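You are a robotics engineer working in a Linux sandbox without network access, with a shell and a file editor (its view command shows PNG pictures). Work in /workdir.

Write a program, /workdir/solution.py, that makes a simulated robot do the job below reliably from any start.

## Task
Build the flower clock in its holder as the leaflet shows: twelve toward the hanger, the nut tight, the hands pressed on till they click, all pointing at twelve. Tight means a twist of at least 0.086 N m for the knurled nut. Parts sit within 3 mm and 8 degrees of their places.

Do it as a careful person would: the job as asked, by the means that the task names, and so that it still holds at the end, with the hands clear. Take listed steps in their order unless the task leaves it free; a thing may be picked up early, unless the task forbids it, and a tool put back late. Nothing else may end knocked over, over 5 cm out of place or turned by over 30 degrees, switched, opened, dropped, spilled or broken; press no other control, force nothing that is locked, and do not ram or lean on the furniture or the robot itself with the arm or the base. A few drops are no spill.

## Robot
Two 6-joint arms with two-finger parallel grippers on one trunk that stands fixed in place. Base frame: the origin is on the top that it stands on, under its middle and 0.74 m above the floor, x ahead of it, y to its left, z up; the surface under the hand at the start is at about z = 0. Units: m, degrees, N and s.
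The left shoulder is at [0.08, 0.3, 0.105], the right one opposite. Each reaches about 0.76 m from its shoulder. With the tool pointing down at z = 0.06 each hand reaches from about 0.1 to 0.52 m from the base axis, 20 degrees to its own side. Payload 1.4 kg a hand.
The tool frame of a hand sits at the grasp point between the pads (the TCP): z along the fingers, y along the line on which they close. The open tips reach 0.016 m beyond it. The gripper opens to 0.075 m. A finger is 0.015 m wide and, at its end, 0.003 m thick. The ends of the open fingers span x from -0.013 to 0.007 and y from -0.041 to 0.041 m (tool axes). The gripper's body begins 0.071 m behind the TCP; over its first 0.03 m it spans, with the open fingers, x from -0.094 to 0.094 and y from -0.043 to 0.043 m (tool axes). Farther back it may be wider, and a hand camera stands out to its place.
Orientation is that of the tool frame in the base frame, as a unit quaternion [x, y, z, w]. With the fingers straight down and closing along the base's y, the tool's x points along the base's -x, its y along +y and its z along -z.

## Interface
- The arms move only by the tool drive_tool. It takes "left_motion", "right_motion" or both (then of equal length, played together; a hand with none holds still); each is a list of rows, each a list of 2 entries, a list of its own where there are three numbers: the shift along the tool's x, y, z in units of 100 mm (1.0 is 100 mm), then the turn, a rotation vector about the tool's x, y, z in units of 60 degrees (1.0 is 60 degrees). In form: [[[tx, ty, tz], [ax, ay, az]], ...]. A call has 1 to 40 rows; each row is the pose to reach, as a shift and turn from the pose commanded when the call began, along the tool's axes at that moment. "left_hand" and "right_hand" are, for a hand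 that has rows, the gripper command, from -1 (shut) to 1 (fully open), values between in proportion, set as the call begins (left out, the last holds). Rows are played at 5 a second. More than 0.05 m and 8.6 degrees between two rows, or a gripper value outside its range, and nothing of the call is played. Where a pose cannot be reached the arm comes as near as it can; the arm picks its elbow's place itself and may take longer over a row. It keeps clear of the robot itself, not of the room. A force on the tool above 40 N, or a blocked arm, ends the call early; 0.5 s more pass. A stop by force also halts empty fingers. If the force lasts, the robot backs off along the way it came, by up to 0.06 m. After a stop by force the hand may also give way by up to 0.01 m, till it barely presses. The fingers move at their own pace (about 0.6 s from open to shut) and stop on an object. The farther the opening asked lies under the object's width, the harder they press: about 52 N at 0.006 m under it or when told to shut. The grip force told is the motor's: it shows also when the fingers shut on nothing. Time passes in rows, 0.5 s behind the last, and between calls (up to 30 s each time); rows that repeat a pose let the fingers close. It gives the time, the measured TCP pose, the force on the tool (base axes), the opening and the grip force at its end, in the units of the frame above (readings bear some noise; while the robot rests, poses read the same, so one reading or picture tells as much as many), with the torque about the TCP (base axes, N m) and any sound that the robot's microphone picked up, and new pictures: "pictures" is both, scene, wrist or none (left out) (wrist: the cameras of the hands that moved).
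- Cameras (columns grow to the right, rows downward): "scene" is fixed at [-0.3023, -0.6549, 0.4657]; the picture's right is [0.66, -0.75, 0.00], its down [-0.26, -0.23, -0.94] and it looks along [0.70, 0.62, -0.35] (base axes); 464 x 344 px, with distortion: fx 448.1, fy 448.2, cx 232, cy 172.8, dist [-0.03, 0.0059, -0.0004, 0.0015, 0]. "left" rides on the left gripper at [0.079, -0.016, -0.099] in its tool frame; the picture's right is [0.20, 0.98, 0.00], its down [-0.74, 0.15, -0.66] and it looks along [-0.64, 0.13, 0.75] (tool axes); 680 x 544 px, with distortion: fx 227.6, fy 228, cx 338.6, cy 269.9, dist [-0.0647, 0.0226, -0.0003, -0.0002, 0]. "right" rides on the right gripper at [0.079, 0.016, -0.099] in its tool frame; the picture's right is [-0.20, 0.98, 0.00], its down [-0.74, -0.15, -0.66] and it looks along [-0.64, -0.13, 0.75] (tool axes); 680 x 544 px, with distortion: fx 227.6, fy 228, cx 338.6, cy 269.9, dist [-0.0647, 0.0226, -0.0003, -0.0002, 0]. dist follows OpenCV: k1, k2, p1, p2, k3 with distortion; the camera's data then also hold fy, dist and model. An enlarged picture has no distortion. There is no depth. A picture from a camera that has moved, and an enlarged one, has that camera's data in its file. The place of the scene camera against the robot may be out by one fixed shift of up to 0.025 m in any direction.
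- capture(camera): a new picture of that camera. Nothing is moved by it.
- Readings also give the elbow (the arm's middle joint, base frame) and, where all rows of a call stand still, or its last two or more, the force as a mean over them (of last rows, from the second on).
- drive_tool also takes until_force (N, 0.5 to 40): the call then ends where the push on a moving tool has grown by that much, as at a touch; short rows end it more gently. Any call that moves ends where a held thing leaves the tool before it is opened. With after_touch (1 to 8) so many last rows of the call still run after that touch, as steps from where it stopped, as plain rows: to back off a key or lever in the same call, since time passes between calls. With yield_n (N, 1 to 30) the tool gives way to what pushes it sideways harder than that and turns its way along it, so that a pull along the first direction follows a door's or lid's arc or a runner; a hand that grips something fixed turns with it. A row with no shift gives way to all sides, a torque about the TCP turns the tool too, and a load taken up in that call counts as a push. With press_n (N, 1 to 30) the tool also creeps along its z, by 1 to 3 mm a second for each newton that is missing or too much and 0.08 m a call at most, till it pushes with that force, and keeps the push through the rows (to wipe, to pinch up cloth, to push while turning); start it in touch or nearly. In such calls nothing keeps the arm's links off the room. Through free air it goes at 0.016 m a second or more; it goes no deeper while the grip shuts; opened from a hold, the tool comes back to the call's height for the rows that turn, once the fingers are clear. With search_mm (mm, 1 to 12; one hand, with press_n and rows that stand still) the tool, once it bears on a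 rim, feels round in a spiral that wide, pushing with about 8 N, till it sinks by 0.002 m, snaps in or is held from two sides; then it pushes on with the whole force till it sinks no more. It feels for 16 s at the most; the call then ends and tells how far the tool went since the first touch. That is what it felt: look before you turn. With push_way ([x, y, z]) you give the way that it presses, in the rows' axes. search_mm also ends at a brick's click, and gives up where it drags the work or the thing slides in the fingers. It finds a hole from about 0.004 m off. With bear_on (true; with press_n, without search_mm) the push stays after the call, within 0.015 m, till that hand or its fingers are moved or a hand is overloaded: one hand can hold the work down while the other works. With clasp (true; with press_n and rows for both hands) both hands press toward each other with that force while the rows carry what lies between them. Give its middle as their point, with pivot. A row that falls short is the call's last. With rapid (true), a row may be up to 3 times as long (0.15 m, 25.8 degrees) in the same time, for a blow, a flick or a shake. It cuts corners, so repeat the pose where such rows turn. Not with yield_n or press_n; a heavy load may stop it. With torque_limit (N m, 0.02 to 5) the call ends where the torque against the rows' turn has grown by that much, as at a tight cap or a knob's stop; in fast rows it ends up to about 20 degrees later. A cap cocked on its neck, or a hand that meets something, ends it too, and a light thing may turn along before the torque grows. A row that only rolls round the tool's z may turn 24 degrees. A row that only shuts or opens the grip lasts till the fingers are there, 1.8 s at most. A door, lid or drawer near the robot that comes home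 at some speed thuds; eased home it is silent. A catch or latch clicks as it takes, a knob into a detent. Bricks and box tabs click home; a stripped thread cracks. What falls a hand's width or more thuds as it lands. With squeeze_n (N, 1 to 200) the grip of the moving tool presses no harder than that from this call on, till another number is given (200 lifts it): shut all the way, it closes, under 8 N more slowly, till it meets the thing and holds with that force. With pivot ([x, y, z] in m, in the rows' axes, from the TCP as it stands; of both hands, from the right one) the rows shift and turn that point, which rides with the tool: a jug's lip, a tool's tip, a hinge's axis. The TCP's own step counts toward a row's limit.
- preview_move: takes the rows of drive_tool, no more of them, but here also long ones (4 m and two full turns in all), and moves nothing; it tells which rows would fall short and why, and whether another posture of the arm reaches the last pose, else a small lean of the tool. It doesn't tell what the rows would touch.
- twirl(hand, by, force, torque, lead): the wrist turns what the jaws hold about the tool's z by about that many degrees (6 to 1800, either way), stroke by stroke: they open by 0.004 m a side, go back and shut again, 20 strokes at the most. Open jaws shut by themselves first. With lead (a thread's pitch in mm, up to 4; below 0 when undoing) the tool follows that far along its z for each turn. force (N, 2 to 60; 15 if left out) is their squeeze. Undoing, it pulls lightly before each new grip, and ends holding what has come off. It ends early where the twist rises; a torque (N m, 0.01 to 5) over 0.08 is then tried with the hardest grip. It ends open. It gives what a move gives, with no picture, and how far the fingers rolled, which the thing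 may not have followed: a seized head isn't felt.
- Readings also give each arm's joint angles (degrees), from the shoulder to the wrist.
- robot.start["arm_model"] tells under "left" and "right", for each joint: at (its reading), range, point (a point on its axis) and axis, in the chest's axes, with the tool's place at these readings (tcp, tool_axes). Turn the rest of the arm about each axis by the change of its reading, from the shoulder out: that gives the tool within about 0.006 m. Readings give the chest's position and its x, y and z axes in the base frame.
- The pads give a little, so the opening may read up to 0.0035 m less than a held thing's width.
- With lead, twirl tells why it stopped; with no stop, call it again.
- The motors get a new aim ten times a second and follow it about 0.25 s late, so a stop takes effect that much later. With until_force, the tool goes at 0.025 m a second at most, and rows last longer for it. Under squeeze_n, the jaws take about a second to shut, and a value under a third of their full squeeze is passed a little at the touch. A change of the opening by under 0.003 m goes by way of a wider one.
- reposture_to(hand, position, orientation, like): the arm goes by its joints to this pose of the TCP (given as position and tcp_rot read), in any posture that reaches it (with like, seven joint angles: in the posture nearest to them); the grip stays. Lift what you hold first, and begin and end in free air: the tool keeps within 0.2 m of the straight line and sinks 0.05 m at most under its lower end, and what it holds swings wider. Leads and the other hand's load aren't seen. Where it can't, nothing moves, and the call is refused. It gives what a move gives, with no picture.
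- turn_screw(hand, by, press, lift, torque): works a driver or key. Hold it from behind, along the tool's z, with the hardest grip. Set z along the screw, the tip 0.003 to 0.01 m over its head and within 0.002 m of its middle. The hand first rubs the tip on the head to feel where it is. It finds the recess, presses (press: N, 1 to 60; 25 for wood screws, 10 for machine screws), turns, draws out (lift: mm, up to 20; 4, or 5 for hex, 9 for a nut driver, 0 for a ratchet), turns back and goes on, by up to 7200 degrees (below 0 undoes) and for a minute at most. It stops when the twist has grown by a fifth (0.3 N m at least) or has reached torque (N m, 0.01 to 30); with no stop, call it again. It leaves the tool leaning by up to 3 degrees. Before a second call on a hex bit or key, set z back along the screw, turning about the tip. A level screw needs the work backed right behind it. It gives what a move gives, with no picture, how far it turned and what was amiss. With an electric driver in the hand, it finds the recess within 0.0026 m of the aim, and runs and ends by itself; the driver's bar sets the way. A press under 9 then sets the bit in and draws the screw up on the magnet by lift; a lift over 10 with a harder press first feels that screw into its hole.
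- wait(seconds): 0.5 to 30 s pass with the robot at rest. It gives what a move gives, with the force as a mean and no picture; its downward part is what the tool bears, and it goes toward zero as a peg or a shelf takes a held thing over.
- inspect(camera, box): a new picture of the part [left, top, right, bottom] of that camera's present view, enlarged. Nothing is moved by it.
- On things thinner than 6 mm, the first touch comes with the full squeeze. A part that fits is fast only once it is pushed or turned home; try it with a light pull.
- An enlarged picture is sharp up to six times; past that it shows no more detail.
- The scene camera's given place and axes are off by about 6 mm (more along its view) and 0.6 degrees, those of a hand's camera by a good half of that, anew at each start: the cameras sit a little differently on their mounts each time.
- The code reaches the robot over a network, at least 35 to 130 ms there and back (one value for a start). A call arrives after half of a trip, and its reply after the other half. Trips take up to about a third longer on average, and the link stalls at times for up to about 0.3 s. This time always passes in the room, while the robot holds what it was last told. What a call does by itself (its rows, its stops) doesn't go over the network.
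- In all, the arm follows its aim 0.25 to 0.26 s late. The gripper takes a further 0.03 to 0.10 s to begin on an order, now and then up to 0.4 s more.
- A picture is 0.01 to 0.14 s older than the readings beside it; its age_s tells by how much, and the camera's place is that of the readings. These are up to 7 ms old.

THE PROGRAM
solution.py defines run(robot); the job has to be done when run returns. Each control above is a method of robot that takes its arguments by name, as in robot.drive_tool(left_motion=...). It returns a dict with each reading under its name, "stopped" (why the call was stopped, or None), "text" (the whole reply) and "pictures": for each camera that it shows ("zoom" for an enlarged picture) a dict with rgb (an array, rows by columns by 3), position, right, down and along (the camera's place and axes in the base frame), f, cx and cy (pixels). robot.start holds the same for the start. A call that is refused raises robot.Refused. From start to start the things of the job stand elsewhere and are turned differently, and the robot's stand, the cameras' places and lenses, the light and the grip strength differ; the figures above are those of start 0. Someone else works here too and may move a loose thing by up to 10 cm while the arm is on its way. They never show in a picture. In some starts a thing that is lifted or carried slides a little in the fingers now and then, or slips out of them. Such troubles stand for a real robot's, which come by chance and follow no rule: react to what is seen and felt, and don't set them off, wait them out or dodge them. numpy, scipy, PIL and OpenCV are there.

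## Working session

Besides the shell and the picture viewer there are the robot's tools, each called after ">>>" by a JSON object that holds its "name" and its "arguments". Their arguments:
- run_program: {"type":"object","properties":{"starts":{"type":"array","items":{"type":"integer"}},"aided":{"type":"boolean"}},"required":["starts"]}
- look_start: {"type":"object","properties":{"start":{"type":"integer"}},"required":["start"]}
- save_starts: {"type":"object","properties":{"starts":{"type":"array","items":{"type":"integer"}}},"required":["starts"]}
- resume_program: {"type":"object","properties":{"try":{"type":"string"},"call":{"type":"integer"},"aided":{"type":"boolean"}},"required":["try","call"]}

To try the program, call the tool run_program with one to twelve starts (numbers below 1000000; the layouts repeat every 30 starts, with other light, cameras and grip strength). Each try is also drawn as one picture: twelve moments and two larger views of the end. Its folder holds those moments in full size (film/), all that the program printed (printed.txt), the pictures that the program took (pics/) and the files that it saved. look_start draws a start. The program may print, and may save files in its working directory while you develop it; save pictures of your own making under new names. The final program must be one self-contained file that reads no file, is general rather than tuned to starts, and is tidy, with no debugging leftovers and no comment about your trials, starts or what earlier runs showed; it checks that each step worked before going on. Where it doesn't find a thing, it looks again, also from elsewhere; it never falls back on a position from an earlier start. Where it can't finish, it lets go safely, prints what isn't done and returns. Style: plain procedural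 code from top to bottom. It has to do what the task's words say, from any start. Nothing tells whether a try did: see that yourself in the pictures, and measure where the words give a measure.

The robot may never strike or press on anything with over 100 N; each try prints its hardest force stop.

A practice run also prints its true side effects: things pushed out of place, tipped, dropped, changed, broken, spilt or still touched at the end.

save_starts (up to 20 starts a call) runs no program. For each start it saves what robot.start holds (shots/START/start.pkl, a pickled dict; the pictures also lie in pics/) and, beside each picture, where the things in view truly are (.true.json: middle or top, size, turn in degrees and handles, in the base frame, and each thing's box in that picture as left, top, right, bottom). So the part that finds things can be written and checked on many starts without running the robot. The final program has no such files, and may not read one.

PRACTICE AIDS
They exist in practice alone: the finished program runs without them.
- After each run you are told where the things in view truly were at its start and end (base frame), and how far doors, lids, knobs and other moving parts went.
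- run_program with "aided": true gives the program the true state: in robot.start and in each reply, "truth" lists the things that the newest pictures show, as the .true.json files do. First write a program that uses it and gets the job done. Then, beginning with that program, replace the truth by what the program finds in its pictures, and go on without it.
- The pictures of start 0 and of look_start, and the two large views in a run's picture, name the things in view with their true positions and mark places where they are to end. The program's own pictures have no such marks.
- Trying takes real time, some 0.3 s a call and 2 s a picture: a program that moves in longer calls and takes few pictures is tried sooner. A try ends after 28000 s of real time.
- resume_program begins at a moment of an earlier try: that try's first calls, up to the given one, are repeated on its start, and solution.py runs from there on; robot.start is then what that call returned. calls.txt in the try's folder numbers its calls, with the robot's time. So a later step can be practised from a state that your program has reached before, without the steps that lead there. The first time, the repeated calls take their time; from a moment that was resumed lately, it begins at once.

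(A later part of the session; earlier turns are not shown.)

```bash
cd /workdir && cat src/d_motion.py src/e_plan.py
```

```text
# ---------------------------------------------------------------- moving the arms

SHOULDER = 1
SHOULDER_STIFFNESS = 1.4  # N m for a degree
SMALLEST_STEP = np.array([0.1, 0.2, 0.2, 0.12, 0.1, 0.15])  # what a sticking joint can be moved by


def start_arms():
    W["command"] = {hand: read_joints(hand) for hand in SIDE}
    W["drag"] = {hand: np.array([0.4, 1.0, 0.55, 0.7, 0.7, 0.85]) for hand in SIDE}


def grip_command(width):
    return float(np.clip(2 * width / FULL_OPENING - 1, -1, 1))


def as_rows(hand, path):
    back = inv(forward(hand, W["command"][hand]))
    steps = [to_vector(back @ forward(hand, q)) for q in path]
    return {hand + "_motion": [[(v[:3] * 10).tolist(), (v[3:] / DEG / 60).tolist()] for v in steps]}


def held_by(hand):
    return next((name for name, thing in W["things"].items() if thing["on"] == hand), None)


def holds(hand, name):
    """Whether the fingers stand as far apart as the part is wide."""
    return abs(opening(hand) - (0 if name == DIAL else 2 * RADIUS[name] - MM)) < 3.5 * MM


def lose(name, why):
    W["last place"][name] = thing_pose(name)[:3, 3]
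    del W["things"][name]
    raise Mishap(f"the {name} {why}")


def play(hand, path, width=None, **options):
    """Commands joint angles row by row; gives why the robot stopped early, or None."""
    if width is not None:
        options[hand + "_hand"] = grip_command(width)
    for first in range(0, len(path), 40):
        piece = path[first:first + 40]
        reply = call("drive_tool", **as_rows(hand, piece), **options)
        W["command"][hand] = np.array(piece[-1], float)
        stopped = reply["stopped"] or ("out of reach" if "out of reach" in reply["text"] else None)
        if stopped or "press_n" in options:
            regain(hand)
        load = held_by(hand)
        if load and (not holds(hand, load) or "left the tool" in str(stopped)):
            lose(load, "slipped out of the fingers")
        if stopped:
            return stopped
    return None


def allowed(hand, corners):
    """Whether the robot itself sees nothing against a way."""
    rows = in_rows(hand, corners, 0.04, 10)
    rows = [rows[i] for i in np.unique(np.linspace(0, len(rows) - 1, 40).round().astype(int))]
    try:
        return "fall short" not in call("preview_move", **as_rows(hand, rows))["text"]
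    except W["robot"].Refused:
        return False


def in_rows(hand, corners, step=0.03, turn=7.0):
    """Rows along straight lines in joint space, from the present command through the corners."""
    rows, q = [], W["command"][hand]
    for corner in corners:
        corner = np.clip(corner, LOW + 0.3, HIGH - 0.3)
        poses = [forward(hand, q + (corner - q) * t) for t in np.linspace(0, 1, 7)]
        hops = np.array([to_vector(inv(a) @ b) for a, b in zip(poses, poses[1:])])
        n = 6 * max(np.linalg.norm(hops[:, :3], axis=1).max() / step, np.linalg.norm(hops[:, 3:], axis=1).max() / DEG / turn)
        n = int(np.ceil(max(n, np.abs(corner - q).max() / 10, 1)))
        rows += [q + (corner - q) * (k + 1) / n for k in range(n)]
        q = corner
    return rows


def stand(hand, rows=1, **options):
    return play(hand, [W["command"][hand]] * rows, **options)


def set_opening(hand, width, squeeze=200):
    stand(hand, 4 if squeeze == 200 else 7, width=width, squeeze_n=squeeze)


def regain(hand):
    """Sets the robot's command to where the arm is, so that both it and this program know it."""
    q = np.clip(read_joints(hand), LOW + 0.5, HIGH - 0.5)
    T = forward(hand, q)
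    try:
        call("reposture_to", hand=hand, position=T[:3, 3].tolist(),
             orientation=Rotation.from_matrix(T[:3, :3]).as_quat().tolist(), like=np.insert(q, 2, 0).tolist())
    except W["robot"].Refused:
        if np.abs(W["command"][hand] - q).max() < 3:
            return
    W["command"][hand] = q


def glide(hand, corners, step=0.01, turn=None, **options):
    """Moves through joint readings, each joint's command running ahead by as much as its friction holds it back."""
    q, drag = read_joints(hand), W["drag"][hand]
    path = []
    for corner in corners:
        way = corner - q
        lead = np.where(np.abs(way) > SMALLEST_STEP, np.sign(way) * drag, 0)
        path += [q + lead] * (not path) + [corner + lead]
        q = corner
    start = in_rows(hand, path[:1])
    before, W["command"][hand] = W["command"][hand], start[-1]
    rows = start + in_rows(hand, path[1:], step, turn or min(7.0, 400 * step))
    W["command"][hand] = before
    stopped = play(hand, rows + rows[-1:], **options)
    lag = (W["command"][hand] - read_joints(hand)) * np.sign(way)
    if not stopped:
        drag += 0.25 * np.where(np.abs(way) > 1, np.clip(lag, 0.2, 1.6) - drag, 0)
    return stopped


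def needed_joints(hand, T):
    q = joints_for(hand, T)
    if joint_room(q) < -3:
        raise Unfinished(f"the {hand} arm can't reach where it has to go")
    return np.clip(q, LOW + 1, HIGH - 1)


def move(hand, T, step=0.008, **options):
    """A straight move of the tool to a true pose."""
    here = tool_pose(hand)
    way = to_vector(inv(here) @ T)
    n = int(max(np.linalg.norm(way[:3]) / 0.025, np.linalg.norm(way[3:]) / DEG / 12)) + 1
    corners = [joints_for(hand, here @ to_pose(way * (k + 1) / n)) for k in range(n - 1)]
    return glide(hand, [q for q in corners if joint_room(q) > 0] + [needed_joints(hand, T)], step, **options)


def point_jacobian(hand, q, point):
    """How a point on the tool shifts, and the tool turns, for one degree of each joint."""
    T = forward(hand, q)
    columns = []
    for e in np.eye(6):
        moved = forward(hand, q + 0.01 * e)
        columns.append(np.r_[apply(moved, point) - apply(T, point), to_vector(moved @ inv(T))[3:]] / 0.01)
    return np.stack(columns, 1)


def fine_joints(hand, point):
    """The three joints that place a point best: the shoulder and the wrist while the tool points down."""
    if tool_pose(hand)[2, 2] < -0.5:
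        return [SHOULDER, 3, 4]
    J = point_jacobian(hand, read_joints(hand), point)[:3]
    return max(([0, 2, 3], [0, 2, 4], [0, 3, 4], [2, 3, 4]), key=lambda joints: np.linalg.svd(J[:, joints])[1][-1])


def trim(hand, point, goal, across=0.3 * MM, up=1.0 * MM, tries=14):
    """Brings a point of the tool to a goal with a few joints, while friction holds the others still.

    The shoulder sticks hardest, so its smallest steps are made with short pulses.
    """
    joints, drag = fine_joints(hand, point), W["drag"][hand]
    pulse = 1.8 * drag[SHOULDER]
    for attempt in range(tries + 1):
        q = read_joints(hand)
        miss = goal - apply(tool_pose(hand, q), point)
        level, centred = abs(miss[2]) < up, np.hypot(miss[0], miss[1]) < across
        if level and centred or attempt == tries or np.linalg.norm(miss) > 0.025:
            return level and centred
        J = point_jacobian(hand, q, point)[:3]
        used = [j for j in joints if j != SHOULDER or not level]
        rows = slice(0, len(used))
        way = np.zeros(6)
        way[used] = np.linalg.lstsq(J[rows][:, used], miss[rows], rcond=None)[0]
        way = np.clip(way, -3, 3)
        moving = np.abs(way) * np.linalg.norm(J, axis=0) > 0.5 * across
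        ahead = (W["command"][hand] - q) * np.sign(way)
        lead = np.maximum(0.75 * drag + 0.9 * np.abs(way), np.minimum(ahead, 2 * drag) + 0.6 * np.abs(way) + 0.02)
        command = q + np.where(moving, np.sign(way) * lead, 0)
        if moving[SHOULDER] and abs(way[SHOULDER]) < 0.6:
            command[SHOULDER] = q[SHOULDER]
            kick = command + np.eye(6)[SHOULDER] * np.sign(way[SHOULDER]) * (pulse + 1.2 * abs(way[SHOULDER]))
            play(hand, np.clip([kick, command], LOW + 0.3, HIGH - 0.3))
            gone = (read_joints(hand) - q)[SHOULDER] / way[SHOULDER]
            pulse = np.clip(pulse + (0.17 if gone < 0.3 else -0.2 if gone > 1.5 else 0), 1, 3.2)
        else:
            play(hand, in_rows(hand, [command]))


def ease(hand):
    """Takes the strain off the joints without moving them."""
    play(hand, in_rows(hand, [read_joints(hand)]))


def sink(hand, point, height, push=3.0):
    """Lowers a point of the tool to a height with the shoulder alone; False if it is held up before that."""
    drag, command = W["drag"][hand][SHOULDER], read_joints(hand)
    for _ in range(12):
        q = read_joints(hand)
        rate = -point_jacobian(hand, q, point)[2, SHOULDER]
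        left = (apply(tool_pose(hand, q), point)[2] - height) / rate
        if left * rate < 0.4 * MM:
            return True
        ahead = W["command"][hand][SHOULDER] - q[SHOULDER]
        most = drag + 0.3 + push * rate / DEG / SHOULDER_STIFFNESS
        if ahead > most - 0.05:
            return False
        command[SHOULDER] = q[SHOULDER] + min(max(ahead, 0.8 * drag) + max(0.7 * left, 0.15), most)
        if play(hand, in_rows(hand, [command], 0.006)):
            return False
    return False


def above(hand, T, rise):
    """The joint readings from which the shoulder alone lowers the tool by rise to a pose."""
    q = needed_joints(hand, T)
    q[SHOULDER] += rise / point_jacobian(hand, q, np.zeros(3))[2, SHOULDER]
    return q


# ---------------------------------------------------------------- keeping clear

LEAFLET_GAP, LEAFLET_SLOPE = 0.135, 0.42  # the leaflet leans back from this far behind the holder's middle


def surface_points(name):
    """Points spread over a thing, for keeping clear of it."""
    if name == "holder":
        return np.vstack([frame_points(*BLOCK, 8), frame_points(*BLOCK[:2], 0.028, 4), frame_points(*PLATE, 12)])
    if name == "movement":
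        return np.vstack([frame_points(*CASE, 5), [[0, 0, z] for z in (0.065, 0.075, 0.085, SHAFT_TIP)]])
    if name in FIXTURES:
        pegs = [(np.array(row[5]) * MM, 0.012 if row[5][2] > 30 else 0.004) for row in PARTS.values() if row[4] == name]
        return np.vstack([frame_points(*BOARD, 22)] + [ring_points(r, z, 6, p[:2]) for p, r in pegs for z in (p[2] / 2 + 0.005, p[2] + 0.004)])
    if name == HANGER:
        return frame_points(0.033, 0.015, HEIGHT[name], 5) + [0.019, 0, 0]
    if name == DIAL:
        return np.vstack([ring_points(r, HEIGHT[name], n) for r, n in ((0.06, 36), (0.045, 24), (0.028, 14))])
    pointer = [[x, 0, POINTER_TOP] for x in np.linspace(0.01, POINTER[name][-1, 0], 6)] if name in POINTER else []
    return np.array([*ring_points(RADIUS[name], HEIGHT[name], 12), *pointer])


SURFACE = {name: surface_points(name) for name in (*FIXTURES, *PARTS)}


def posture(hand, heading, distance, turn, height=0.16):
    """Joint angles with the tool down; the heading and the hand's turn count toward the robot's middle."""
    s = -SIDE[hand]
    place = arm_base(hand) * [1, 1, 0] + rz(s * heading) @ [distance, 0, height]
    return inverse(hand, pose(place, downward(s * (heading + turn))))


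def parked(hand):
    return posture(hand, -50, 0.2, 0, 0.2)


def surroundings(hand, skip=(), alone=False):
    """Balls for all that an arm must keep clear of; if alone, the other arm is taken to be parked."""
    other = OTHER[hand]
    q = parked(other) if alone else read_joints(other)
    T = tool_pose(other, q)
    found = [balls([[-0.3 * z, 0, z] for z in np.arange(0.02, 0.5, 0.05)], 0.07),
             np.vstack(link_balls(other, q)) + [0, 0, 0, 0.02], balls(apply(T, finger_corners(opening(other))), 0.02),
             balls(apply(T, [[-0.05, 0, -0.09], [-0.044, 0, -0.15], [0.01, 0, -0.1], [0.06, 0, -0.105]]), 0.07)]
    for name, thing in W["things"].items():
        if name not in skip and thing["on"] != hand:
            found.append(balls(apply(thing_pose(name), SURFACE[name]), 0))
    return np.vstack(found)


def gap_to(solids, points, radii):
    return min(((points @ s[:, :3].T + s[:, 3]).max(1) - radii).min() for s in solids)


def gap_to_room(points, radii=0.0):
    """How far points stay from the table with its boards, and from the leaflet."""
    wall = (thing_pose("holder")[0, 3] if "holder" in W["things"] else 0.3) + LEAFLET_GAP
    behind = (wall + LEAFLET_SLOPE * points[:, 2] - points[:, 0]) * 0.92
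    beside = np.abs(points[:, 1] - (thing_pose("holder")[1, 3] if "holder" in W["things"] else 0.05)) - 0.34
    return (points[:, 2] - BOARD[2] - radii).min(), (np.maximum.reduce([behind, beside, points[:, 2] - 0.27]) - radii).min()


def clearance(hand, q, width, around, T=None):
    """The least gaps around the fingers and around the rest of the arm."""
    T = tool_pose(hand, q) if T is None else T
    upper, lower = link_balls(hand, q)
    local, radii = apply(inv(T), around[:, :3]), around[:, 3]
    fingers = min(gap_to(FINGER_SOLIDS[s], local - [0, s * width / 2, 0], radii) for s in (1, -1))
    fingers = min(fingers, gap_to_room(apply(T, finger_corners(width)))[1])
    links = np.vstack([upper[3:], lower])
    own = np.linalg.norm(upper[:, :3] - apply(T, W["mount"][hand][:3, 3]), axis=1).min() - 0.068
    body = min(gap_to(PALM_SOLIDS, local, radii), gap_to(PALM_SOLIDS[:2], apply(inv(T), upper[:, :3]), upper[:, 3]), own,
               (np.linalg.norm(links[:, None, :3] - around[:, :3], axis=2) - links[:, 3:] - radii).min(),
               *gap_to_room(apply(T, np.vstack(PALM))), *gap_to_room(links[:, :3], links[:, 3]))
    return fingers, body


def comfort(hand, poses, width, around, margin=0.0):
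    """Below 0 where the tool can't take these poses; 1 and more where there is room to spare."""
    least = 2.0
    for T in poses:
        if joint_room(inverse(hand, T)) < -6:
            return -9.0
    for T in poses:
        q = joints_for(hand, T)
        if joint_room(q) < -2:
            return -9.0
        fingers, body = clearance(hand, q, width, around, T)
        least = min(least, (joint_room(q) - 1) / 5, (fingers - margin - MM) / (4 * MM), (body - margin - 3 * MM) / (12 * MM))
        if least < 0:
            break
    return least


def way_lack(hand, corners, around):
    """By how much a way in joint space comes nearer to things than it should; near its ends it has to."""
    gaps, places, load = [], [], held_by(hand)
    inside = inv(tool_pose(hand)) @ thing_pose(load) if load else None
    for a, b in zip(corners, corners[1:]):
        for q in np.linspace(a, b, int(np.abs(b - a).max() / 2) + 2):
            T = tool_pose(hand, q)
            gap = min(*clearance(hand, q, opening(hand), around, T), apply(T, finger_corners(opening(hand)))[:, 2].min() - BOARD[2])
            if load:
                gap = min(gap, gap_to(SOLIDS[load], apply(inv(T @ inside), around[:, :3]), around[:, 3]),
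                          *gap_to_room(apply(T @ inside, SURFACE[load])))
            gaps.append(gap)
            places.append(T[:3, 3])
    gone = np.r_[0, np.cumsum(np.linalg.norm(np.diff(places, axis=0), axis=1))]
    wanted = np.minimum(np.minimum(gaps[0] + 0.1 * gone, gaps[-1] + 0.1 * (gone[-1] - gone)) - 3 * MM, 0.02)
    return max((wanted - gaps).max(), 0)


def raised(hand, q, height):
    """The posture that the shoulder and the elbow alone lift to about this height."""
    q = np.array(q, float)
    while forward(hand, q)[2, 3] < height and q[2] > LOW[2] + 8:
        near = np.linalg.norm((forward(hand, q)[:3, 3] - arm_base(hand))[:2]) < 0.3
        q += [0, -0.3, -1, 1, 0, 0] if near and q[3] < HIGH[3] - 4 else [0, -1, 0, 0, 0, 0]
    return q


def ways_to(hand, start, goal):
    """Ways in joint space, the plainest first."""
    yield [start, goal]
    heights = (0.07, 0.11, 0.15, 0.2, 0.26)
    for height in heights:
        yield [start, raised(hand, start, height), raised(hand, goal, height), goal]
    for height in heights[2:]:
        a, b = raised(hand, start, height), raised(hand, goal, height)
        for share in (0.5, 0, 1):
            yield [start, a, np.r_[a[0] + share * (b[0] - a[0]), 0, 85, 50, (a[4:] + b[4:]) / 2], b, goal]
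        yield [start, a, np.r_[a[0], 0, 85, 50, a[4:]], np.r_[b[0], 0, 85, 50, b[4:]], b, goal]


def travel(hand, goal, width=None):
    """Goes to joint readings by the plainest way that keeps clear of everything."""
    for _ in range(2):
        regain(hand)
        start, around = read_joints(hand), surroundings(hand)
        options = []
        for way in ways_to(hand, start, goal):
            corners = [b for a, b in zip(way, way[1:]) if np.abs(b - a).max() > 0.3] or [goal]
            lack = way_lack(hand, way, around)
            if lack < 0.01 and allowed(hand, corners):
                options.append((lack, len(options), corners))
                if lack == 0:
                    break
        if not options:
            raise Unfinished(f"the {hand} arm has no clear way")
        if not glide(hand, min(options)[2], 0.03, width=width):
            return
    raise Unfinished(f"the {hand} arm was stopped on its way")


# ---------------------------------------------------------------- choosing grips

# How far the finger tips reach below a part
DIP = {HANGER: 1.0, GASKET: 0.5, SPACER: -2.5, WASHER: 0.8, NUT: -1.5,
       "hour hand": -0.7, "minute hand": -1.0, "second hand": -1.0}
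PINCH_RADIUS = 0.04  # how near the finger tips come to the dial's middle
DIAL_RELEASE = 0.073  # the height at which the dial is let go


def top_grip(name, yaw, lean):
    """The tool in a part's frame as it grips the part from above."""
    R = downward(yaw, lean)
    inward = min(5.2, 1.3 / max(np.tan(abs(lean) * DEG), 1e-3))
    lowest = R @ [np.copysign(5.2 * MM, lean + 0.01), 0, TIP + 0.5 * MM]
    balance = [4 * MM if name == HANGER else 0, 0, 0]
    return pose(balance - lowest - rz(yaw) @ [np.copysign(inward * MM, lean + 0.01), 0, DIP[name] * MM], R)


def side_grip(flip, aside, yaw, tilt):
    """The tool in the dial's frame as it pinches the rim, coming in along the heading yaw.

    Where the tool is tilted, the pinch lifts the near side of the dial about the far edge of its stand.
    """
    R = rz(yaw) @ ry(90 + tilt) @ rz(90 * flip)
    middle = [0, 0, HEIGHT[DIAL] / 2 + 0.012 * np.tan(tilt * DEG)]
    return pose(middle + R @ [aside, 0, -TIP - np.sqrt(PINCH_RADIUS ** 2 - aside ** 2)], R)


def pinch_opening(tilt):
    return 0.02 + 0.144 * np.tan(tilt * DEG)


def seat_pose(name, yaw=0.0, height=None):
    return thing_pose("movement") @ pose((0, 0, SEAT[name] if height is None else height), rz(yaw))


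def placing_comfort(hand, name, grip, yaw, around):
    poses = [seat_pose(name, yaw, z) @ grip for z in (SEAT[name] + 3 * MM, SHAFT_TIP + 0.01)]
    width = 0.01 if name == DIAL else 2 * RADIUS[name] + 0.008
    return comfort(hand, poses, width, around)


def facing_cost(hand, T):
    """Turning the wrist far from its middle costs a little."""
    q = inverse(hand, T)
    return 9.0 if q is None else (q[5] / 110) ** 2


def best_placing(hand, name, grip, yaws):
    around = surroundings(hand, ["movement", *[n for n in PARTS if W["things"].get(n, {}).get("on") == "movement"]], True)
    options = []
    for yaw in yaws:
        room = placing_comfort(hand, name, grip, yaw, around)
        options.append((min(room, 1.2) - 0.3 * facing_cost(hand, seat_pose(name, yaw) @ grip), room, yaw))
    return max(options)


def choose_top_grip(name, liked=10):
    """The hand and the grip, from above, with which a part is best taken to the clock."""
    T = thing_pose(name)
    width = 2 * RADIUS[name] + 0.014
    options = []
    for hand in SIDE:
        around = surroundings(hand, [name], True)
        around = around[(np.linalg.norm(around[:, :2] - T[:2, 3], axis=1) > 0.006) | (around[:, 3] > 0)]
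        for lean in (10, 5, 15, 0, 20, 25, 30, 35, 40, 45, -10):
            if options and max(options)[0] > 1.2 - abs(lean - liked) / 50:
                continue
            picks = []
            for yaw in np.arange(-180, 180, 15) if is_round(name) else (0, -12, 12) if name in POINTER else (0, 180):
                grip = top_grip(name, yaw, lean)
                room = comfort(hand, [T @ grip, lifted(T @ grip, 0.03)], width, around)
                if room > 0:
                    picks.append((min(room, 1.2) - 0.3 * facing_cost(hand, T @ grip) - (0 if is_round(name) else abs(yaw) / 100), yaw))
            for worth, yaw in sorted(picks, reverse=True)[:1 if is_round(name) else 3]:
                grip = top_grip(name, yaw, lean)
                placing, room, _ = best_placing(hand, name, grip, np.arange(-180, 180, 15) if is_round(name) else [0])
                if room > 0:
                    options.append((min(worth, placing) - abs(lean - liked) / 50, hand, yaw, lean))
    return max(options, default=None)


def side_grips(hand, pinch, ends, width, around):
    """For each heading, the worth and the tilt of the best pinch with which the tool can take its poses."""
    best = {}
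    for yaw in range(-180, 180, 6):
        for tilt in (0, 3, 6, 9, 12, 15):
            if best.get(yaw, [-9])[0] < 1 - tilt / 25:
                room = comfort(hand, ends(side_grip(*pinch, yaw, tilt)), width(tilt), around)
                if room > 0:
                    best[yaw] = max(best.get(yaw, (-9, 0)), (min(room, 1.0) - tilt / 25, tilt))
    return best


def dial_placings(hand, pinch):
    name = DIAL
    low, high = seat_pose(name, 0, DIAL_RELEASE), seat_pose(name, 0, SHAFT_TIP + 0.015)
    return side_grips(hand, pinch, lambda grip: [low @ grip, low @ grip @ pose((0, 0, -0.03)), high @ grip],
                      lambda tilt: 0.01, surroundings(hand, [name, SPACER], True))


def choose_side_grip():
    """The hand and the pinches with which the dial is best taken and put, twelve ahead if that can be."""
    T = thing_pose(DIAL)
    options = []
    for aside in (0, 0.025, -0.025):
        for hand in SIDE:
            for pinch in ((1, aside), (-1, aside)):
                picks = side_grips(hand, pinch, lambda grip: [T @ grip, T @ grip @ pose((0, 0, -0.04)), lifted(T @ grip, 0.02)],
                                   pinch_opening, surroundings(hand, [DIAL], True))
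                for b, (put, put_tilt) in dial_placings(hand, pinch).items() if picks else ():
                    options += [(min(pick, put) + (pick + put) / 10 - 0.2 * (a != b) - abs(wrap(b - a)) / 500,
                                 hand, (*pinch, a, tilt), (*pinch, b, put_tilt)) for a, (pick, tilt) in picks.items()]
        if options and max(options)[0] > 0.85:
            break
    return max(options, default=None)


def go_and_watch(hand, point):
    """Takes a hand to where its camera has a good view of a place, past the other arm."""
    around = surroundings(hand)
    wanted = point + np.vstack([ring_points(0.055, 0.003, 12), [[0, 0, 0.003]] * 4])
    options = []
    for heading in range(-180, 180, 15):
        for steep in (48, 60, 72):
            for distance in (0.18, 0.22, 0.27):
                eye, R = point - distance * (rz(heading) @ ry(steep))[:, 0], downward(heading, 76 - steep)
                T = pose(eye - R @ W["mount"][hand][:3, 3], R)
                room = comfort(hand, [T], FULL_OPENING, around, 0.015)
                if room > 0:
                    options.append((min(room, 1) - 3 * hidden(hand, wanted, eye=eye).mean() - 4 * distance + steep / 200, T))
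    if not options:
        raise Unfinished(f"the {hand} hand has no place to look from")
    travel(hand, needed_joints(hand, max(options, key=lambda o: o[0])[1]), FULL_OPENING)
```

```bash
cd /workdir && cat src/f_tasks.py src/z_run.py dev/s1.py dev/hooks.py dev/offlib.py dev/build.py dev/lg.sh dev/ed.py
```

```text
# ---------------------------------------------------------------- looking around

BOARD_OF = {"left": ("dial board", (0.12, 0.64)), "right": ("hands board", (-0.52, 0.04))}
# Where a hand goes to look: heading of the arm toward the middle, distance from its foot, turn of the hand toward the middle
LOOKOUTS = [(0, 0.21, 0), (40, 0.25, 10), (-30, 0.21, -10), (55, 0.27, 35), (20, 0.27, 0), (65, 0.33, 0), (-60, 0.22, -10)]


def park(hand):
    if np.abs(read_joints(hand) - parked(hand)).max() > 6:
        travel(hand, parked(hand))


def see_fixtures(picture):
    for name in (*FIXTURES, "flowered dial"):
        if name in W["things"] and W["things"][name]["on"] not in SIDE:
            see(picture, name, 0.55)


def survey():
    """Finds the boards, the holder and, if it shows, the spacer."""
    for hand in SIDE:
        W["mounted"][hand] = find_mount(hand, prepared(hand, W["lens"][hand]))
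    for round_, spot in enumerate(LOOKOUTS):
        for hand in SIDE:
            board, ys = BOARD_OF[hand]
            if round_ > 1 and board in W["things"] and "holder" in W["things"] and W["mounted"][hand]:
                continue
            if spot[0] > 45:
                park(OTHER[hand])
            travel(hand, posture(hand, *spot))
            picture = wide_picture(hand)
            W["mounted"][hand] |= find_mount(hand, picture)
            see_fixtures(picture)
            for name, span in ((board, ys), ("holder", (-0.2, 0.3))):
                if name not in W["things"]:
                    find_fixture(picture, name, span)
            if "dial spacer" not in W["things"]:
                find_spacer(picture)
    missing = [name for name in FIXTURES if name not in W["things"]]
    if missing:
        raise Unfinished("not found: " + ", ".join(missing))


def search(name):
    """Looks around for a part that isn't where it was thought to be."""
    for spot in LOOKOUTS:
        for hand in ("right", "left"):
            park(OTHER[hand])
            travel(hand, posture(hand, *spot), FULL_OPENING)
            picture = wide_picture(hand)
            see_fixtures(picture)
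            if name == SPACER and find_spacer(picture):
                return
    raise Unfinished(f"the {name} is nowhere to be seen")


SLIDE = spread(2.5, 2.5, 8, 8)  # how far a part may have shifted unnoticed


def study(hand, name, wide=True, also=()):
    """Looks closely at a part; tells whether it was found."""
    if wide:
        picture = wide_picture(hand)
        see_fixtures(picture)
        see(picture, name)
    middle = apply(thing_pose(name), SURFACE[name].mean(0))
    picture = close_picture(hand, middle, np.ptp(SURFACE[name], axis=0).max() + 0.06)
    for other in also:
        see(picture, other)
    return see(picture, name, slack=SLIDE)


def study_shaft(hand, name, wide=True):
    """Looks closely at the shaft and at a part over it or on it; tells whether the part was found."""
    if wide:
        see_fixtures(wide_picture(hand))
    picture = close_picture(hand, seat_pose(name, 0, 0.08)[:3, 3], 0.09)
    see(picture, "movement")
    return see(picture, name, slack=SLIDE)


# ---------------------------------------------------------------- taking and fitting parts

SQUEEZE = 20


def in_hand(hand, name):
    return inv(tool_pose(hand)) @ thing_pose(name)


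def on_shaft(name):
    """A part's pose in the movement's frame."""
    return inv(thing_pose("movement")) @ thing_pose(name)


def off_axis(name):
    return np.linalg.norm(on_shaft(name)[:2, 3])


def entry_height(name):
    """The top of the step of the shaft on which a part sits."""
    return SHAFT[1 + list(POINTER).index(name), 2] if name in POINTER else SHAFT[0, 2]


def rest_height(name):
    """Where a part comes to lie when it is put on."""
    return THREAD_START if name == NUT else SEAT[name]


def sits(name, height):
    T = on_shaft(name)
    straight = is_round(name) or name == DIAL or abs(yaw_of(T)) < 4.5
    return off_axis(name) < 2.5 * MM and abs(T[2, 3] - height) < 2 * MM and tilt_of(T) < 5 and straight


def pick(name):
    """Takes a part from above; gives the hand that holds it."""
    if name not in W["things"]:
        search(name)
    choice = choose_top_grip(name)
    if choice is None:
        raise Unfinished(f"no way to grip the {name}")
    _, hand, yaw, lean = choice
    grip = top_grip(name, yaw, lean)
    rise = max(0.02, SHAFT_TIP + 0.01 - on_shaft(name)[2, 3]) if W["things"][name]["on"] == "movement" else 0.02
    park(OTHER[hand])
    travel(hand, needed_joints(hand, lifted(thing_pose(name) @ grip, rise + 0.015)), 2 * RADIUS[name] + 0.014)
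    for height, step in ((HEIGHT[name] + 0.004, 0.008), (MM, 0.004)):
        if not study(hand, name):
            lose(name, "is not where it was")
        move(hand, lifted(thing_pose(name) @ grip, height), step)
    study(hand, name, False)
    trim(hand, inv(grip)[:3, 3], thing_pose(name)[:3, 3], 0.6 * MM, 0.5 * MM)
    ease(hand)
    set_opening(hand, 0, SQUEEZE)
    doubt(name, spread(0.4, 0.15, 1.5, 2))
    study(hand, name, False)
    if not holds(hand, name):
        set_opening(hand, 2 * RADIUS[name] + 0.014)
        move(hand, lifted(tool_pose(hand), rise))
        raise Mishap(f"the fingers missed the {name}")
    hand_over(name, hand)
    W["on pegs"].discard(name)
    move(hand, lifted(tool_pose(hand), rise), 0.005)
    doubt(name, spread(0.15, 0.15, 1.5, 1))
    study(hand, name, False)
    return hand


def centre(hand, name, tolerance):
    """Brings the hole of the part in the hand over the shaft's axis, at its present height."""
    trim(hand, in_hand(hand, name)[:3, 3], seat_pose(name, 0, on_shaft(name)[2, 3])[:3, 3], tolerance, 5 * MM, 8)


def lower(hand, name, height, push=3.0):
    return sink(hand, in_hand(hand, name)[:3, 3], seat_pose(name, 0, height)[2, 3], push)


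def thread(hand, name, yaw):
    """Brings the part in the hand down the shaft, onto its own step."""
    entry, top = entry_height(name), SHAFT_TIP + 0.012

    def start():
        return above(hand, seat_pose(name, yaw, entry) @ inv(in_hand(hand, name)), top - entry)

    travel(hand, start())
    for attempt in range(4):
        for _ in range(3):
            study_shaft(hand, name)
            if np.abs(start() - read_joints(hand)).max() < 2.5 and off_axis(name) < 5 * MM:
                break
            glide(hand, [start()], 0.006)
        if attempt:
            go_and_watch(OTHER[hand], seat_pose(name, 0, entry)[:3, 3])
            study_shaft(OTHER[hand], name)
        centre(hand, name, 0.6 * MM)
        lower(hand, name, entry + 3.5 * MM)
        study_shaft(hand, name)
        centre(hand, name, 0.25 * MM)
        lower(hand, name, max(entry - 3 * MM, rest_height(name)))
        doubt(name, spread(0.15, 0.3, 1.5, 0.5))
        if study_shaft(hand, name, False) and on_shaft(name)[2, 3] < entry - 1.5 * MM and off_axis(name) < 2 * MM:
            return
        move(hand, lifted(tool_pose(hand), top - on_shaft(name)[2, 3]), 0.005)
    raise Unfinished(f"the {name} won't go onto the shaft")


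def let_go(hand, name):
    """Leaves a part on the clock; tells whether it sits as it should."""
    ease(hand)
    turn = yaw_of(on_shaft(name))
    suppose(name, "movement", pose((0, 0, rest_height(name)), rz(turn)), spread(0.3, 0.7, 1.5, 3))
    set_opening(hand, 2 * RADIUS[name] + 0.014)
    move(hand, lifted(tool_pose(hand), SHAFT_TIP + 0.012 - min(rest_height(name), 0.085)))
    if not study(hand, name, also=["movement"]):
        lose(name, "is not on its seat")
    return sits(name, rest_height(name))


def fit_ring(name):
    hand = pick(name)
    yaw = best_placing(hand, name, inv(in_hand(hand, name)), np.arange(-180, 180, 10))[2] if is_round(name) else 0
    thread(hand, name, yaw)
    if rest_height(name) < 0.065:
        move(hand, seat_pose(name, yaw, SEAT[name] + 5 * MM) @ inv(in_hand(hand, name)), 0.004)
        study_shaft(hand, name, False)
    lower(hand, name, rest_height(name) + max(DIP[name], 0) * MM + 0.5 * MM, 1.5)
    return let_go(hand, name)


def clicked():
    return W["heard"].rfind("snap") > W["heard"].rfind("pop")


def fit_hand(name):
    hand = pick(name)
    W["heard"] = ""
    thread(hand, name, 0)
    for push in (1.5, 3, 5, 8):
        if not clicked():
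            lower(hand, name, SEAT[name] - 1.5 * MM, push)
    return let_go(hand, name) and clicked()


# ---------------------------------------------------------------- the dial

def study_dial(hand):
    """Tells whether the dial and its twelve were found."""
    see_fixtures(wide_picture(hand))
    picture = close_picture(hand, thing_pose(DIAL)[:3, 3], 0.19)
    see(picture, "holder")
    see(picture, DIAL, slack=SLIDE)
    return read_dial(picture) & see(picture, DIAL)


def pinch_dial(hand, pinch):
    grip = side_grip(*pinch)
    park(OTHER[hand])
    travel(hand, needed_joints(hand, thing_pose(DIAL) @ grip @ pose((0, 0, -0.04))), pinch_opening(pinch[-1]))
    see_fixtures(wide_picture(hand))
    move(hand, thing_pose(DIAL) @ grip)
    see_fixtures(wide_picture(hand))
    trim(hand, inv(grip)[:3, 3], thing_pose(DIAL)[:3, 3], 3 * MM, 1.5 * MM)
    ease(hand)
    set_opening(hand, 0, 6)
    set_opening(hand, 0, 40)
    T = in_hand(hand, DIAL)
    up = np.array([0, np.sign(T[1, 2]), 0])
    R = cv2.Rodrigues(np.cross(T[:3, 2], up))[0] @ T[:3, :3]
    suppose(DIAL, hand, pose(T[:3, 3] * [1, 0, 1] - up * HEIGHT[DIAL] / 2, R), spread(2, 1.5, 2.5, 1.5))
    W["on pegs"].discard(DIAL)
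    move(hand, lifted(tool_pose(hand), 0.025), 0.012)


def lay_dial(hand, pinch):
    helper = OTHER[hand]

    def aim(height):
        R = thing_pose("movement")[:3, :3] @ side_grip(*pinch)[:3, :3]
        return pose(seat_pose(DIAL, 0, height)[:3, 3] - R @ in_hand(hand, DIAL)[:3, 3], R)

    def look():
        see_fixtures(wide_picture(hand))
        see(close_picture(hand, seat_pose(DIAL, 0, 0.075)[:3, 3], 0.1), "movement")
        return study_dial(helper)

    travel(hand, needed_joints(hand, aim(SHAFT_TIP + 0.018)))
    go_and_watch(helper, thing_pose(DIAL)[:3, 3])
    for _ in range(4):
        for _ in range(4):
            if not look():
                lose(DIAL, "is not seen in the fingers")
            if off_axis(DIAL) < MM and on_shaft(DIAL)[2, 3] < SHAFT_TIP + 0.014:
                break
            trim(hand, in_hand(hand, DIAL)[:3, 3], seat_pose(DIAL, 0, SHAFT_TIP + 0.008)[:3, 3], 0.7 * MM, 4 * MM)
        lower(hand, DIAL, 0.087, 1.5)
        look()
        if off_axis(DIAL) < 2.5 * MM and on_shaft(DIAL)[2, 3] < 0.09:
            move(hand, aim(DIAL_RELEASE + 3 * MM), 0.008)
            lower(hand, DIAL, DIAL_RELEASE + 2 * MM, 1.5)
            doubt(DIAL, spread(0.5, 0.5, 1.5, 1))
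            if study_dial(helper) and off_axis(DIAL) < 2.5 * MM and on_shaft(DIAL)[2, 3] < 0.078:
                break
        move(hand, aim(SHAFT_TIP + 0.012), 0.008)
    else:
        raise Unfinished("the dial won't go onto the shaft")
    ease(hand)
    suppose(DIAL, "movement", pose((0, 0, SEAT[DIAL]), rz(yaw_of(on_shaft(DIAL)))), spread(0.4, 0.5, 1.0, 2))
    set_opening(hand, 0.01, 6)
    back = tool_pose(hand)[:3, 2] * [-1, -1, 0]
    move(hand, pose(0.04 * back / np.linalg.norm(back)) @ tool_pose(hand))
    return study_dial(helper) and sits(DIAL, SEAT[DIAL])


def fit_dial(name):
    choice = choose_side_grip() if name in W["on pegs"] else None
    if choice is None:
        raise Unfinished("no way to grip the dial")
    _, hand, taking, putting = choice
    pinch_dial(hand, taking)
    return lay_dial(hand, putting)


# ---------------------------------------------------------------- turning about the shaft

NUT_OPENING, DIAL_OPENING = 0.03, 0.07


def about_shaft(heading, height):
    """The tool straight over the shaft, with its finger tips at a height."""
    return thing_pose("movement") @ pose((0, 0, height + TIP + 0.5 * MM), downward(heading))


def choose_turner():
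    """The hand that can turn farthest about the shaft, with the middle and the half width of its headings."""
    options = []
    for hand in SIDE:
        around = surroundings(hand, ["movement", *PARTS], True)
        middle = min(range(-180, 180, 5), key=lambda heading: facing_cost(hand, about_shaft(heading, 0.075)))
        for half in (90, 60, 30):
            poses = [about_shaft(middle + turn, z) for turn in range(-half, half + 1, 30) for z in (SEAT[WASHER], 0.11)]
            room = comfort(hand, poses, DIAL_OPENING, around)
            if room > 0:
                near = np.linalg.norm(thing_pose("movement")[:2, 3] - arm_base(hand)[:2])
                options.append((half / 30 + min(room, 1) - near, hand, middle, half))
    if not options:
        raise Unfinished("neither hand can stand straight over the shaft")
    return max(options)[1:]


def swing(hand, heading, height, turn=8.0, **options):
    """Turns the tool about the shaft to a heading, in rows of so many degrees; gives why it stopped early, or None."""
    T = inv(thing_pose("movement")) @ tool_pose(hand)
    start = W["middle"] + wrap(yaw_of(T) + 180 - W["middle"])
    n = int(abs(heading - start) / (2 * turn - 2)) + 1
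    ways = np.linspace([start, T[2, 3] - TIP - 0.5 * MM], [heading, height], n + 1)[1:]
    return glide(hand, [needed_joints(hand, about_shaft(*way)) for way in ways], 0.03, turn, **options)


def dial_turn(hand):
    """By how much the dial's twelve is off the hanger's line, as a hand over the shaft sees it."""
    doubt(DIAL, spread(0.1, 0, 0.2, 1))
    picture = wide_picture(hand)
    read_dial(picture)
    see_fixtures(picture)
    return yaw_of(on_shaft(DIAL))


def turn_dial(hand, middle, by, push):
    """Turns the dial with the tips of the open fingers pressed on it."""
    top = SEAT[WASHER]
    travel(hand, needed_joints(hand, about_shaft(middle - by / 2, 0.1)), DIAL_OPENING)
    dial_turn(hand)
    move(hand, about_shaft(middle - by / 2, top + 5 * MM), 0.006)
    sink(hand, np.array([0, 0, TIP]), seat_pose(DIAL, 0, top - 2 * MM)[2, 3], 1.5)
    swing(hand, middle + by / 2, top, 2.0, press_n=push)
    move(hand, about_shaft(middle + by / 2, 0.1), 0.008)
    W["things"][DIAL]["origin"] = W["things"][DIAL]["origin"] @ pose(R=rz(by * (abs(by) > 30)))


def nut_stroke(hand, middle, half, squeeze, turn, limit):
    """One clockwise turn of the nut; tells whether the twist reached the limit."""
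    height = on_shaft(NUT)[2, 3] + 2 * MM
    swing(hand, middle + half, height + MM)
    doubt(NUT, spread(0, 0.4, 0, 0))
    study_shaft(hand, NUT, False)
    height = on_shaft(NUT)[2, 3] + 2 * MM
    trim(hand, np.array([0, 0, TIP]), seat_pose(NUT, 0, height + 0.5 * MM)[:3, 3], 1.5 * MM, 1.5 * MM, 5)
    set_opening(hand, 0, squeeze)
    stopped = swing(hand, middle - half, height - PITCH * half / 180, turn, torque_limit=limit)
    ease(hand)
    set_opening(hand, NUT_OPENING)
    return stopped


# ---------------------------------------------------------------- the job

def begin(robot):
    W.clear()
    W.update({"robot": robot, "read": robot.start, "mounted": {}, "heard": "", "last place": {},
              "on pegs": {name for name, row in PARTS.items() if row[4]}})
    start_filter([*FIXTURES, *PARTS])
    start_cameras()
    start_arms()


def run(robot):
    begin(robot)
    survey()
def attempt(step,name):
    for k in range(3):
        try:
            ok=step(name); log('STEP',name,ok,rel(name)); tr(name)
            if ok: return
        except Mishap as m:
            log('MISHAP',m); print('MISHAP',m,end='; '); tr(name)
        print('retry',name,end='; ')
    raise Unfinished(name)
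def nut_trial(variant):
    hand,middle,half=choose_turner(); W['middle']=middle
    park(OTHER[hand]); travel(hand,needed_joints(hand,about_shaft(middle,0.1)),DIAL_OPENING)
    for _ in range(3):
        t=dial_turn(hand); tr(DIAL)
        if abs(t)<3: break
        turn_dial(hand,middle,np.clip(-t,-2*half,2*half),2)
    set_opening(hand,NUT_OPENING)
    suppose(NUT,'movement',pose((0,0,THREAD_START)),spread(0.1,0.5,0.5,1))
    move(hand,about_shaft(middle,THREAD_START+4*MM))
    def st(): log('   F',W['read'][hand+'_ft_force'],W['read'][hand+'_moment'],'q6',read_joints(hand)[5],rel(NUT))
    def show(): dial_turn(hand); st(); tr(NUT,DIAL,WASHER)
    sq,lim=variant
    low=0
    for k in range(24):
        r=nut_stroke(hand,middle,half,sq,8.0,lim); show()
        low+=on_shaft(NUT)[2,3]<SEAT[NUT]+0.5*MM
        if (r and low) or low>=3: break
    for k in range(2): nut_stroke(hand,middle,30,200,3.0,0.15); show()
    move(hand,about_shaft(middle-30,0.1))
    checkpoint('nut')
    for push in (3,7,14):
        t=dial_turn(hand); tr(NUT,DIAL,WASHER,'clock movement')
        if abs(t)<2.5: break
        turn_dial(hand,middle,-t,push)
    t=dial_turn(hand); tr(NUT,DIAL,WASHER,'clock movement')
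    set_opening(hand,NUT_OPENING); move(hand,about_shaft(middle,SEAT[NUT]+5*MM))
    nut_stroke(hand,middle,30,200,3.0,0.15); show()
    move(hand,about_shaft(middle-30,0.1))
def run(robot):
    def job():
        begin(robot); seed=int(robot.start['left_position'][2]*1e4)
        DEV['keep']=True
        survey()
        for name in (HANGER,GASKET,SPACER): attempt(fit_ring,name)
        checkpoint('spac')
        attempt(fit_dial,DIAL)
        for name in (WASHER,NUT): attempt(fit_ring,name)
        checkpoint('nuton')
        nut_trial([(20,0.1),(40,0.15)][seed%2])
        for name in POINTER: attempt(fit_hand,name)
        for h in SIDE: park(h)
        checkpoint('end')
    guarded(job)
# ======== development hooks ========
import pickle, time, os, re, traceback
np.set_printoptions(precision=2,suppress=True,linewidth=220)
exec(open('/workdir/dev/draw.py').read())
DEV={'n':0,'pic':None,'names':[],'k':0,'stage':'','t0':time.time(),'truth':{},'data':[]}
U=np.r_[[1000]*3,[57.296]*3]
LOG=open('log.txt','a')
def log(*a): print(f"[{DEV['n']} t{W['read'].get('t',0):.0f}]",*a,flush=True,file=LOG)
_call=call
def call(control,**k):
    r=_call(control,**k); DEV['n']+=1
    for t in r.get('truth',[]) or []: DEV['truth'][t['name']]=t
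    txt=r.get('text','')
    extra=[l for l in txt.splitlines() if re.search('sound|hear|click|thud|crack|reach|stop|short|clear',l,re.I)]
    if (extra and extra!=['every row is in reach']) or r.get('stopped') or control in('twirl',): log('CALL',control,r.get('stopped'),extra if control!='twirl' else txt.splitlines()[-4:])
    return r
def flush_pic():
    p=DEV['pic']
    if p is not None and DEV['names']:
        im=DEV['im']; cv2.putText(im,' '.join(DEV['names']),(3,538),0,.5,(0,255,255),1)
        cv2.imwrite(f"v{DEV['picn']:04d}.jpg",im,[1,88]); log('  pic',DEV['picn'],p['hand'][0],f"x{p['zoom']:.1f}",' '.join(DEV['names']))
    DEV['pic']=None; DEV['names']=[]
_prepared=prepared
def prepared(hand,picture):
    flush_pic(); p=_prepared(hand,picture); DEV['pic']=p; DEV['picn']=DEV['n']; DEV['drawn']=[]
    p['state']=dict(read={k:v for k,v in W['read'].items() if k not in('pictures','text')},x=W['x'].copy(),P=W['P'].astype(np.float64).copy() if DEV.get('keep') else None,things={k:dict(v) for k,v in W['things'].items()},mount=dict(W['mount']))
    if DEV.get('keep'):
        pickle.dump({k:v for k,v in p.items() if k!='image'},open(f"p{DEV['n']:04d}.pkl",'wb'))
    return p
_sighting=sighting
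def sighting(picture,name):
    r=_sighting(picture,name); DEV['shares'].append(r[0]); return r
_see=see
def see(picture,name,*a,**k):
    DEV['shares']=[]; ok=_see(picture,name,*a,**k); sh=DEV['shares']
    if (max(sh)>0 or name in PARTS) and picture is DEV['pic']:
        DEV['names'].append(f"{SHORT(name)}{'+' if ok else '-'}"+'/'.join(f'{s*100:.0f}' for s in sh)); DEV['drawn'].append(name)
        DEV['im']=overlay(picture,DEV['drawn'])
    return ok
def SHORT(n): return {'dial board':'dB','hands board':'hB','holder':'H','movement':'M'}.get(n) or (n.split()[0 if n in POINTER else 1][:4])
def rel(name,to='movement'):
    T=inv(thing_pose(to))@thing_pose(name); return f"xyz{T[:3,3]*1000} yaw{yaw_of(T):.1f} tilt{tilt_of(T):.1f}"
def status():
    out=[]
    for h in SIDE:
        n=held_by(h)
        if n: out.append(f"{SHORT(n)} {rel(n)} inhand{in_hand(h,n)[:3,3]*1000} w{opening(h)*1000:.1f}")
    return ' '.join(out)
def traced(fn,show=lambda a,r:''):
    def f(*a,**k):
        n0=DEV['n']; r=fn(*a,**k); flush_pic()
        log(fn.__name__,*[x for x in a if isinstance(x,str)],f"({DEV['n']-n0} calls)",'->',r if isinstance(r,(bool,np.bool_,str,tuple,float,np.floating)) and 'function' not in str(r) else '',show(a,r),status()); return r
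    f.__name__=fn.__name__
    return f
trim=traced(trim,lambda a,r:f"miss{(apply(tool_pose(a[0]),a[1])-a[2])*1000}")
move=traced(move,lambda a,r:f"miss{(tool_pose(a[0])[:3,3]-a[1][:3,3])*1000} rot{to_vector(inv(a[1])@tool_pose(a[0]))[3:]/DEG}")
sink=traced(sink,lambda a,r:f"dz{(apply(tool_pose(a[0]),a[1])[2]-a[2])*1000:.1f} lag{W['command'][a[0]]-read_joints(a[0])}")
for _n in 'travel choose_top_grip choose_side_grip best_placing_ find_spacer study_dial go_and_watch find_fixture set_opening study study_shaft search choose_turner dial_turn nut_stroke swing turn_dial'.split():
    if _n in globals(): globals()[_n]=traced(globals()[_n])
let_go=traced(let_go,lambda a,r:rel(a[1]) if a[1] in W['things'] else '')
def checkpoint(tag):
    import json
    flush_pic(); call('wait',seconds=0.5); S={k:v for k,v in W.items() if k!='robot'}
    pickle.dump((S,DEV['n']),open(f'ck_{tag}.pkl','wb')); log('=== CHECKPOINT',tag,'call',DEV['n'],f"real {time.time()-DEV['t0']:.0f}s")
    json.dump([W['read']['t'],list(map(float,W['read']['left_position'])),list(map(float,W['read']['right_position']))],open(f'ck_{tag}.json','w'))
    print(f"{tag}@{DEV['n']}",end=' ')
def restore(robot,path=None):
    import json,glob
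    if path is None:
        r=robot.start; d=lambda v:abs(v[0]-r['t'])*0.001+np.abs(np.array(v[1])-r['left_position']).max()+np.abs(np.array(v[2])-r['right_position']).max()
        path=min(glob.glob('/workdir/runs/*/ck_*.json'),key=lambda f:d(json.load(open(f))))[:-4]+'pkl'
    S,n=pickle.load(open(path,'rb')); W.clear(); W.update(S); W['robot']=robot; DEV['n']=n
    if 'left_position' in robot.start:
        log('restored',path,'drift',*[ (np.array(robot.start[h+'_position'])-W['read'][h+'_position'])*1000 for h in SIDE]); W['read']=robot.start
    return os.path.basename(path)[3:-4]
def guarded(f):
    try: f()
    except Exception as e: flush_pic(); traceback.print_exc(file=LOG); print('EXC',repr(e))
    flush_pic(); LOG.flush()

def tr(*names):
    out=[]
    for n in names:
        t=DEV['truth'].get(n)
        if t: out.append(f"{n}: c{np.array(t['centre'])*1000} z{t['foot_top_z']} yaw{t['yaw']} tilt{t['tilt']} "+str({k:v for k,v in t.items() if k not in('name','centre','size','yaw','tilt','foot_top_z','box')} or ''))
    log('   TRUTH',' | '.join(out))

_play=play
def play(hand,path,*a,**k):
    q0=read_joints(hand); r=_play(hand,path,*a,**k)
    with open('plays.txt','a') as f: print(DEV['n'],hand,len(path),*np.round(np.r_[q0,read_joints(hand),W['command'][hand],W['read'][hand+'_ft_force'],W['read'][hand+'_moment']],3),file=f)
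    return r
import sys,pickle,time,glob; sys.path.insert(0,'/workdir/dev')
exec(open('/workdir/dev/prog.py').read()); exec(open('/workdir/dev/draw.py').read())
from mont import mont
np.set_printoptions(precision=2,suppress=True,linewidth=200)
U=np.r_[[1000]*3,[57.296]*3]
def load(run,n):
    """state just before picture n was used"""
    if W.get('_run')!=run:
        f=sorted(glob.glob(f'/workdir/runs/{run}/ck_*.pkl'))[0]; S,_=pickle.load(open(f,'rb')); W.clear(); W.update(S); W['_run']=run
    p=pickle.load(open(f'/workdir/runs/{run}/p{n:04d}.pkl','rb')); st=p['state']
    W['read']=st['read']; W['x']=st['x'].copy(); W['P']=st['P'].astype(float); W['things']={k:dict(v) for k,v in st['things'].items()}; W['mount']=dict(st['mount'])
    return prepared(p['hand'],p)
def rect(p,T,o,ex,ey,w,h,res,grid=1):
    a,b=np.meshgrid(np.arange(w[0],w[1],res),np.arange(h[1],h[0],-res))
    P=(np.array(o)+a[...,None]*np.array(ex)+b[...,None]*np.array(ey))/1000
    u=project(p,apply(inv(camera_pose(p['hand']))@T,P)).astype(np.float32); im=cv2.remap(p['rgb'],u[...,0],u[...,1],cv2.INTER_CUBIC)[:,:,::-1].copy()
    if grid:
        for v in np.arange(np.ceil(h[0]/grid)*grid,h[1],grid):
            y=int(round((h[1]-v)/res)); big=round(v/grid)%5==0; cv2.line(im,(0,y),(14 if big else 6,y),(0,255,0),1)
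            if big: cv2.putText(im,f'{v:g}',(16,y+4),0,.4,(0,255,0),1)
        for v in np.arange(np.ceil(w[0]/grid)*grid,w[1],grid):
            x=int(round((v-w[0])/res)); big=round(v/grid)%5==0; H=im.shape[0]; cv2.line(im,(x,H),(x,H-(14 if big else 6)),(0,255,0),1)
            if big: cv2.putText(im,f'{v:g}',(x-8,H-17),0,.4,(0,255,0),1)
    return im
"""python3 dev/build.py [devscript]  -> solution.py (with dev hooks + optional script), always dev/prog.py (plain)"""
import sys,glob
src=''.join(open(f).read() for f in sorted(glob.glob('/workdir/src/*.py')))
open('/workdir/dev/prog.py','w').write(src)
if len(sys.argv)>1:
    if sys.argv[1]=='final': out=src
    else:
        out=src+'\n\n'+open('/workdir/dev/hooks.py').read()
        if sys.argv[1]!='dev': out+='\n\n'+open(sys.argv[1]).read()
    compile(out,'solution.py','exec')
    open('/workdir/solution.py','w').write(out)
print('built',len(src.splitlines()),'lines')
#!/bin/bash
# lg.sh run from to
awk -v a=$2 -v b=$3 '{n=substr($1,2)+0; if(substr($1,1,1)=="[") ok=(n>=a&&n<=b); if(ok) print}' /workdir/runs/$1/log.txt | grep -v 'set_opening\|  File\|\^\^' | sed 's/ t[0-9]*\]/]/; s/  */ /g; s/np.float64//g; s/np.int64//g; s/ ([0-9] calls)//; s/steel //; s/rubber //; s/dial spacer/spacer/; s/brass //; s/knurled //; s/flowered //; s/ right/ R/; s/ left/ L/' | cut -c1-${4:-200}
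def sub(p,a,b,n=1):
    p='/workdir/'+p; s=open(p).read(); assert a in s,(p,a); open(p,'w').write(s.replace(a,b) if n==0 else s.replace(a,b,n))
def cut(p,a,b,new):
    """replace from marker a up to (not including) marker b"""
    p='/workdir/'+p; s=open(p).read(); i=s.index(a); j=s.index(b,i+1) if b else len(s); open(p,'w').write(s[:i]+new+s[j:])
def fn(p,name,new):
    """replace a whole top-level function"""
    import re
    p='/workdir/'+p; s=open(p).read(); i=s.index(f'def {name}(');
    assert i==0 or s[i-1]=='\n',name
    m=re.search(r'\n\n\n(?=\S)',s[i:]); j=i+m.start()+3 if m else len(s)
    new=new.strip('\n')
    open(p,'w').write(s[:i]+(new+('\n\n\n' if m else '\n') if new else '')+s[j:])
```

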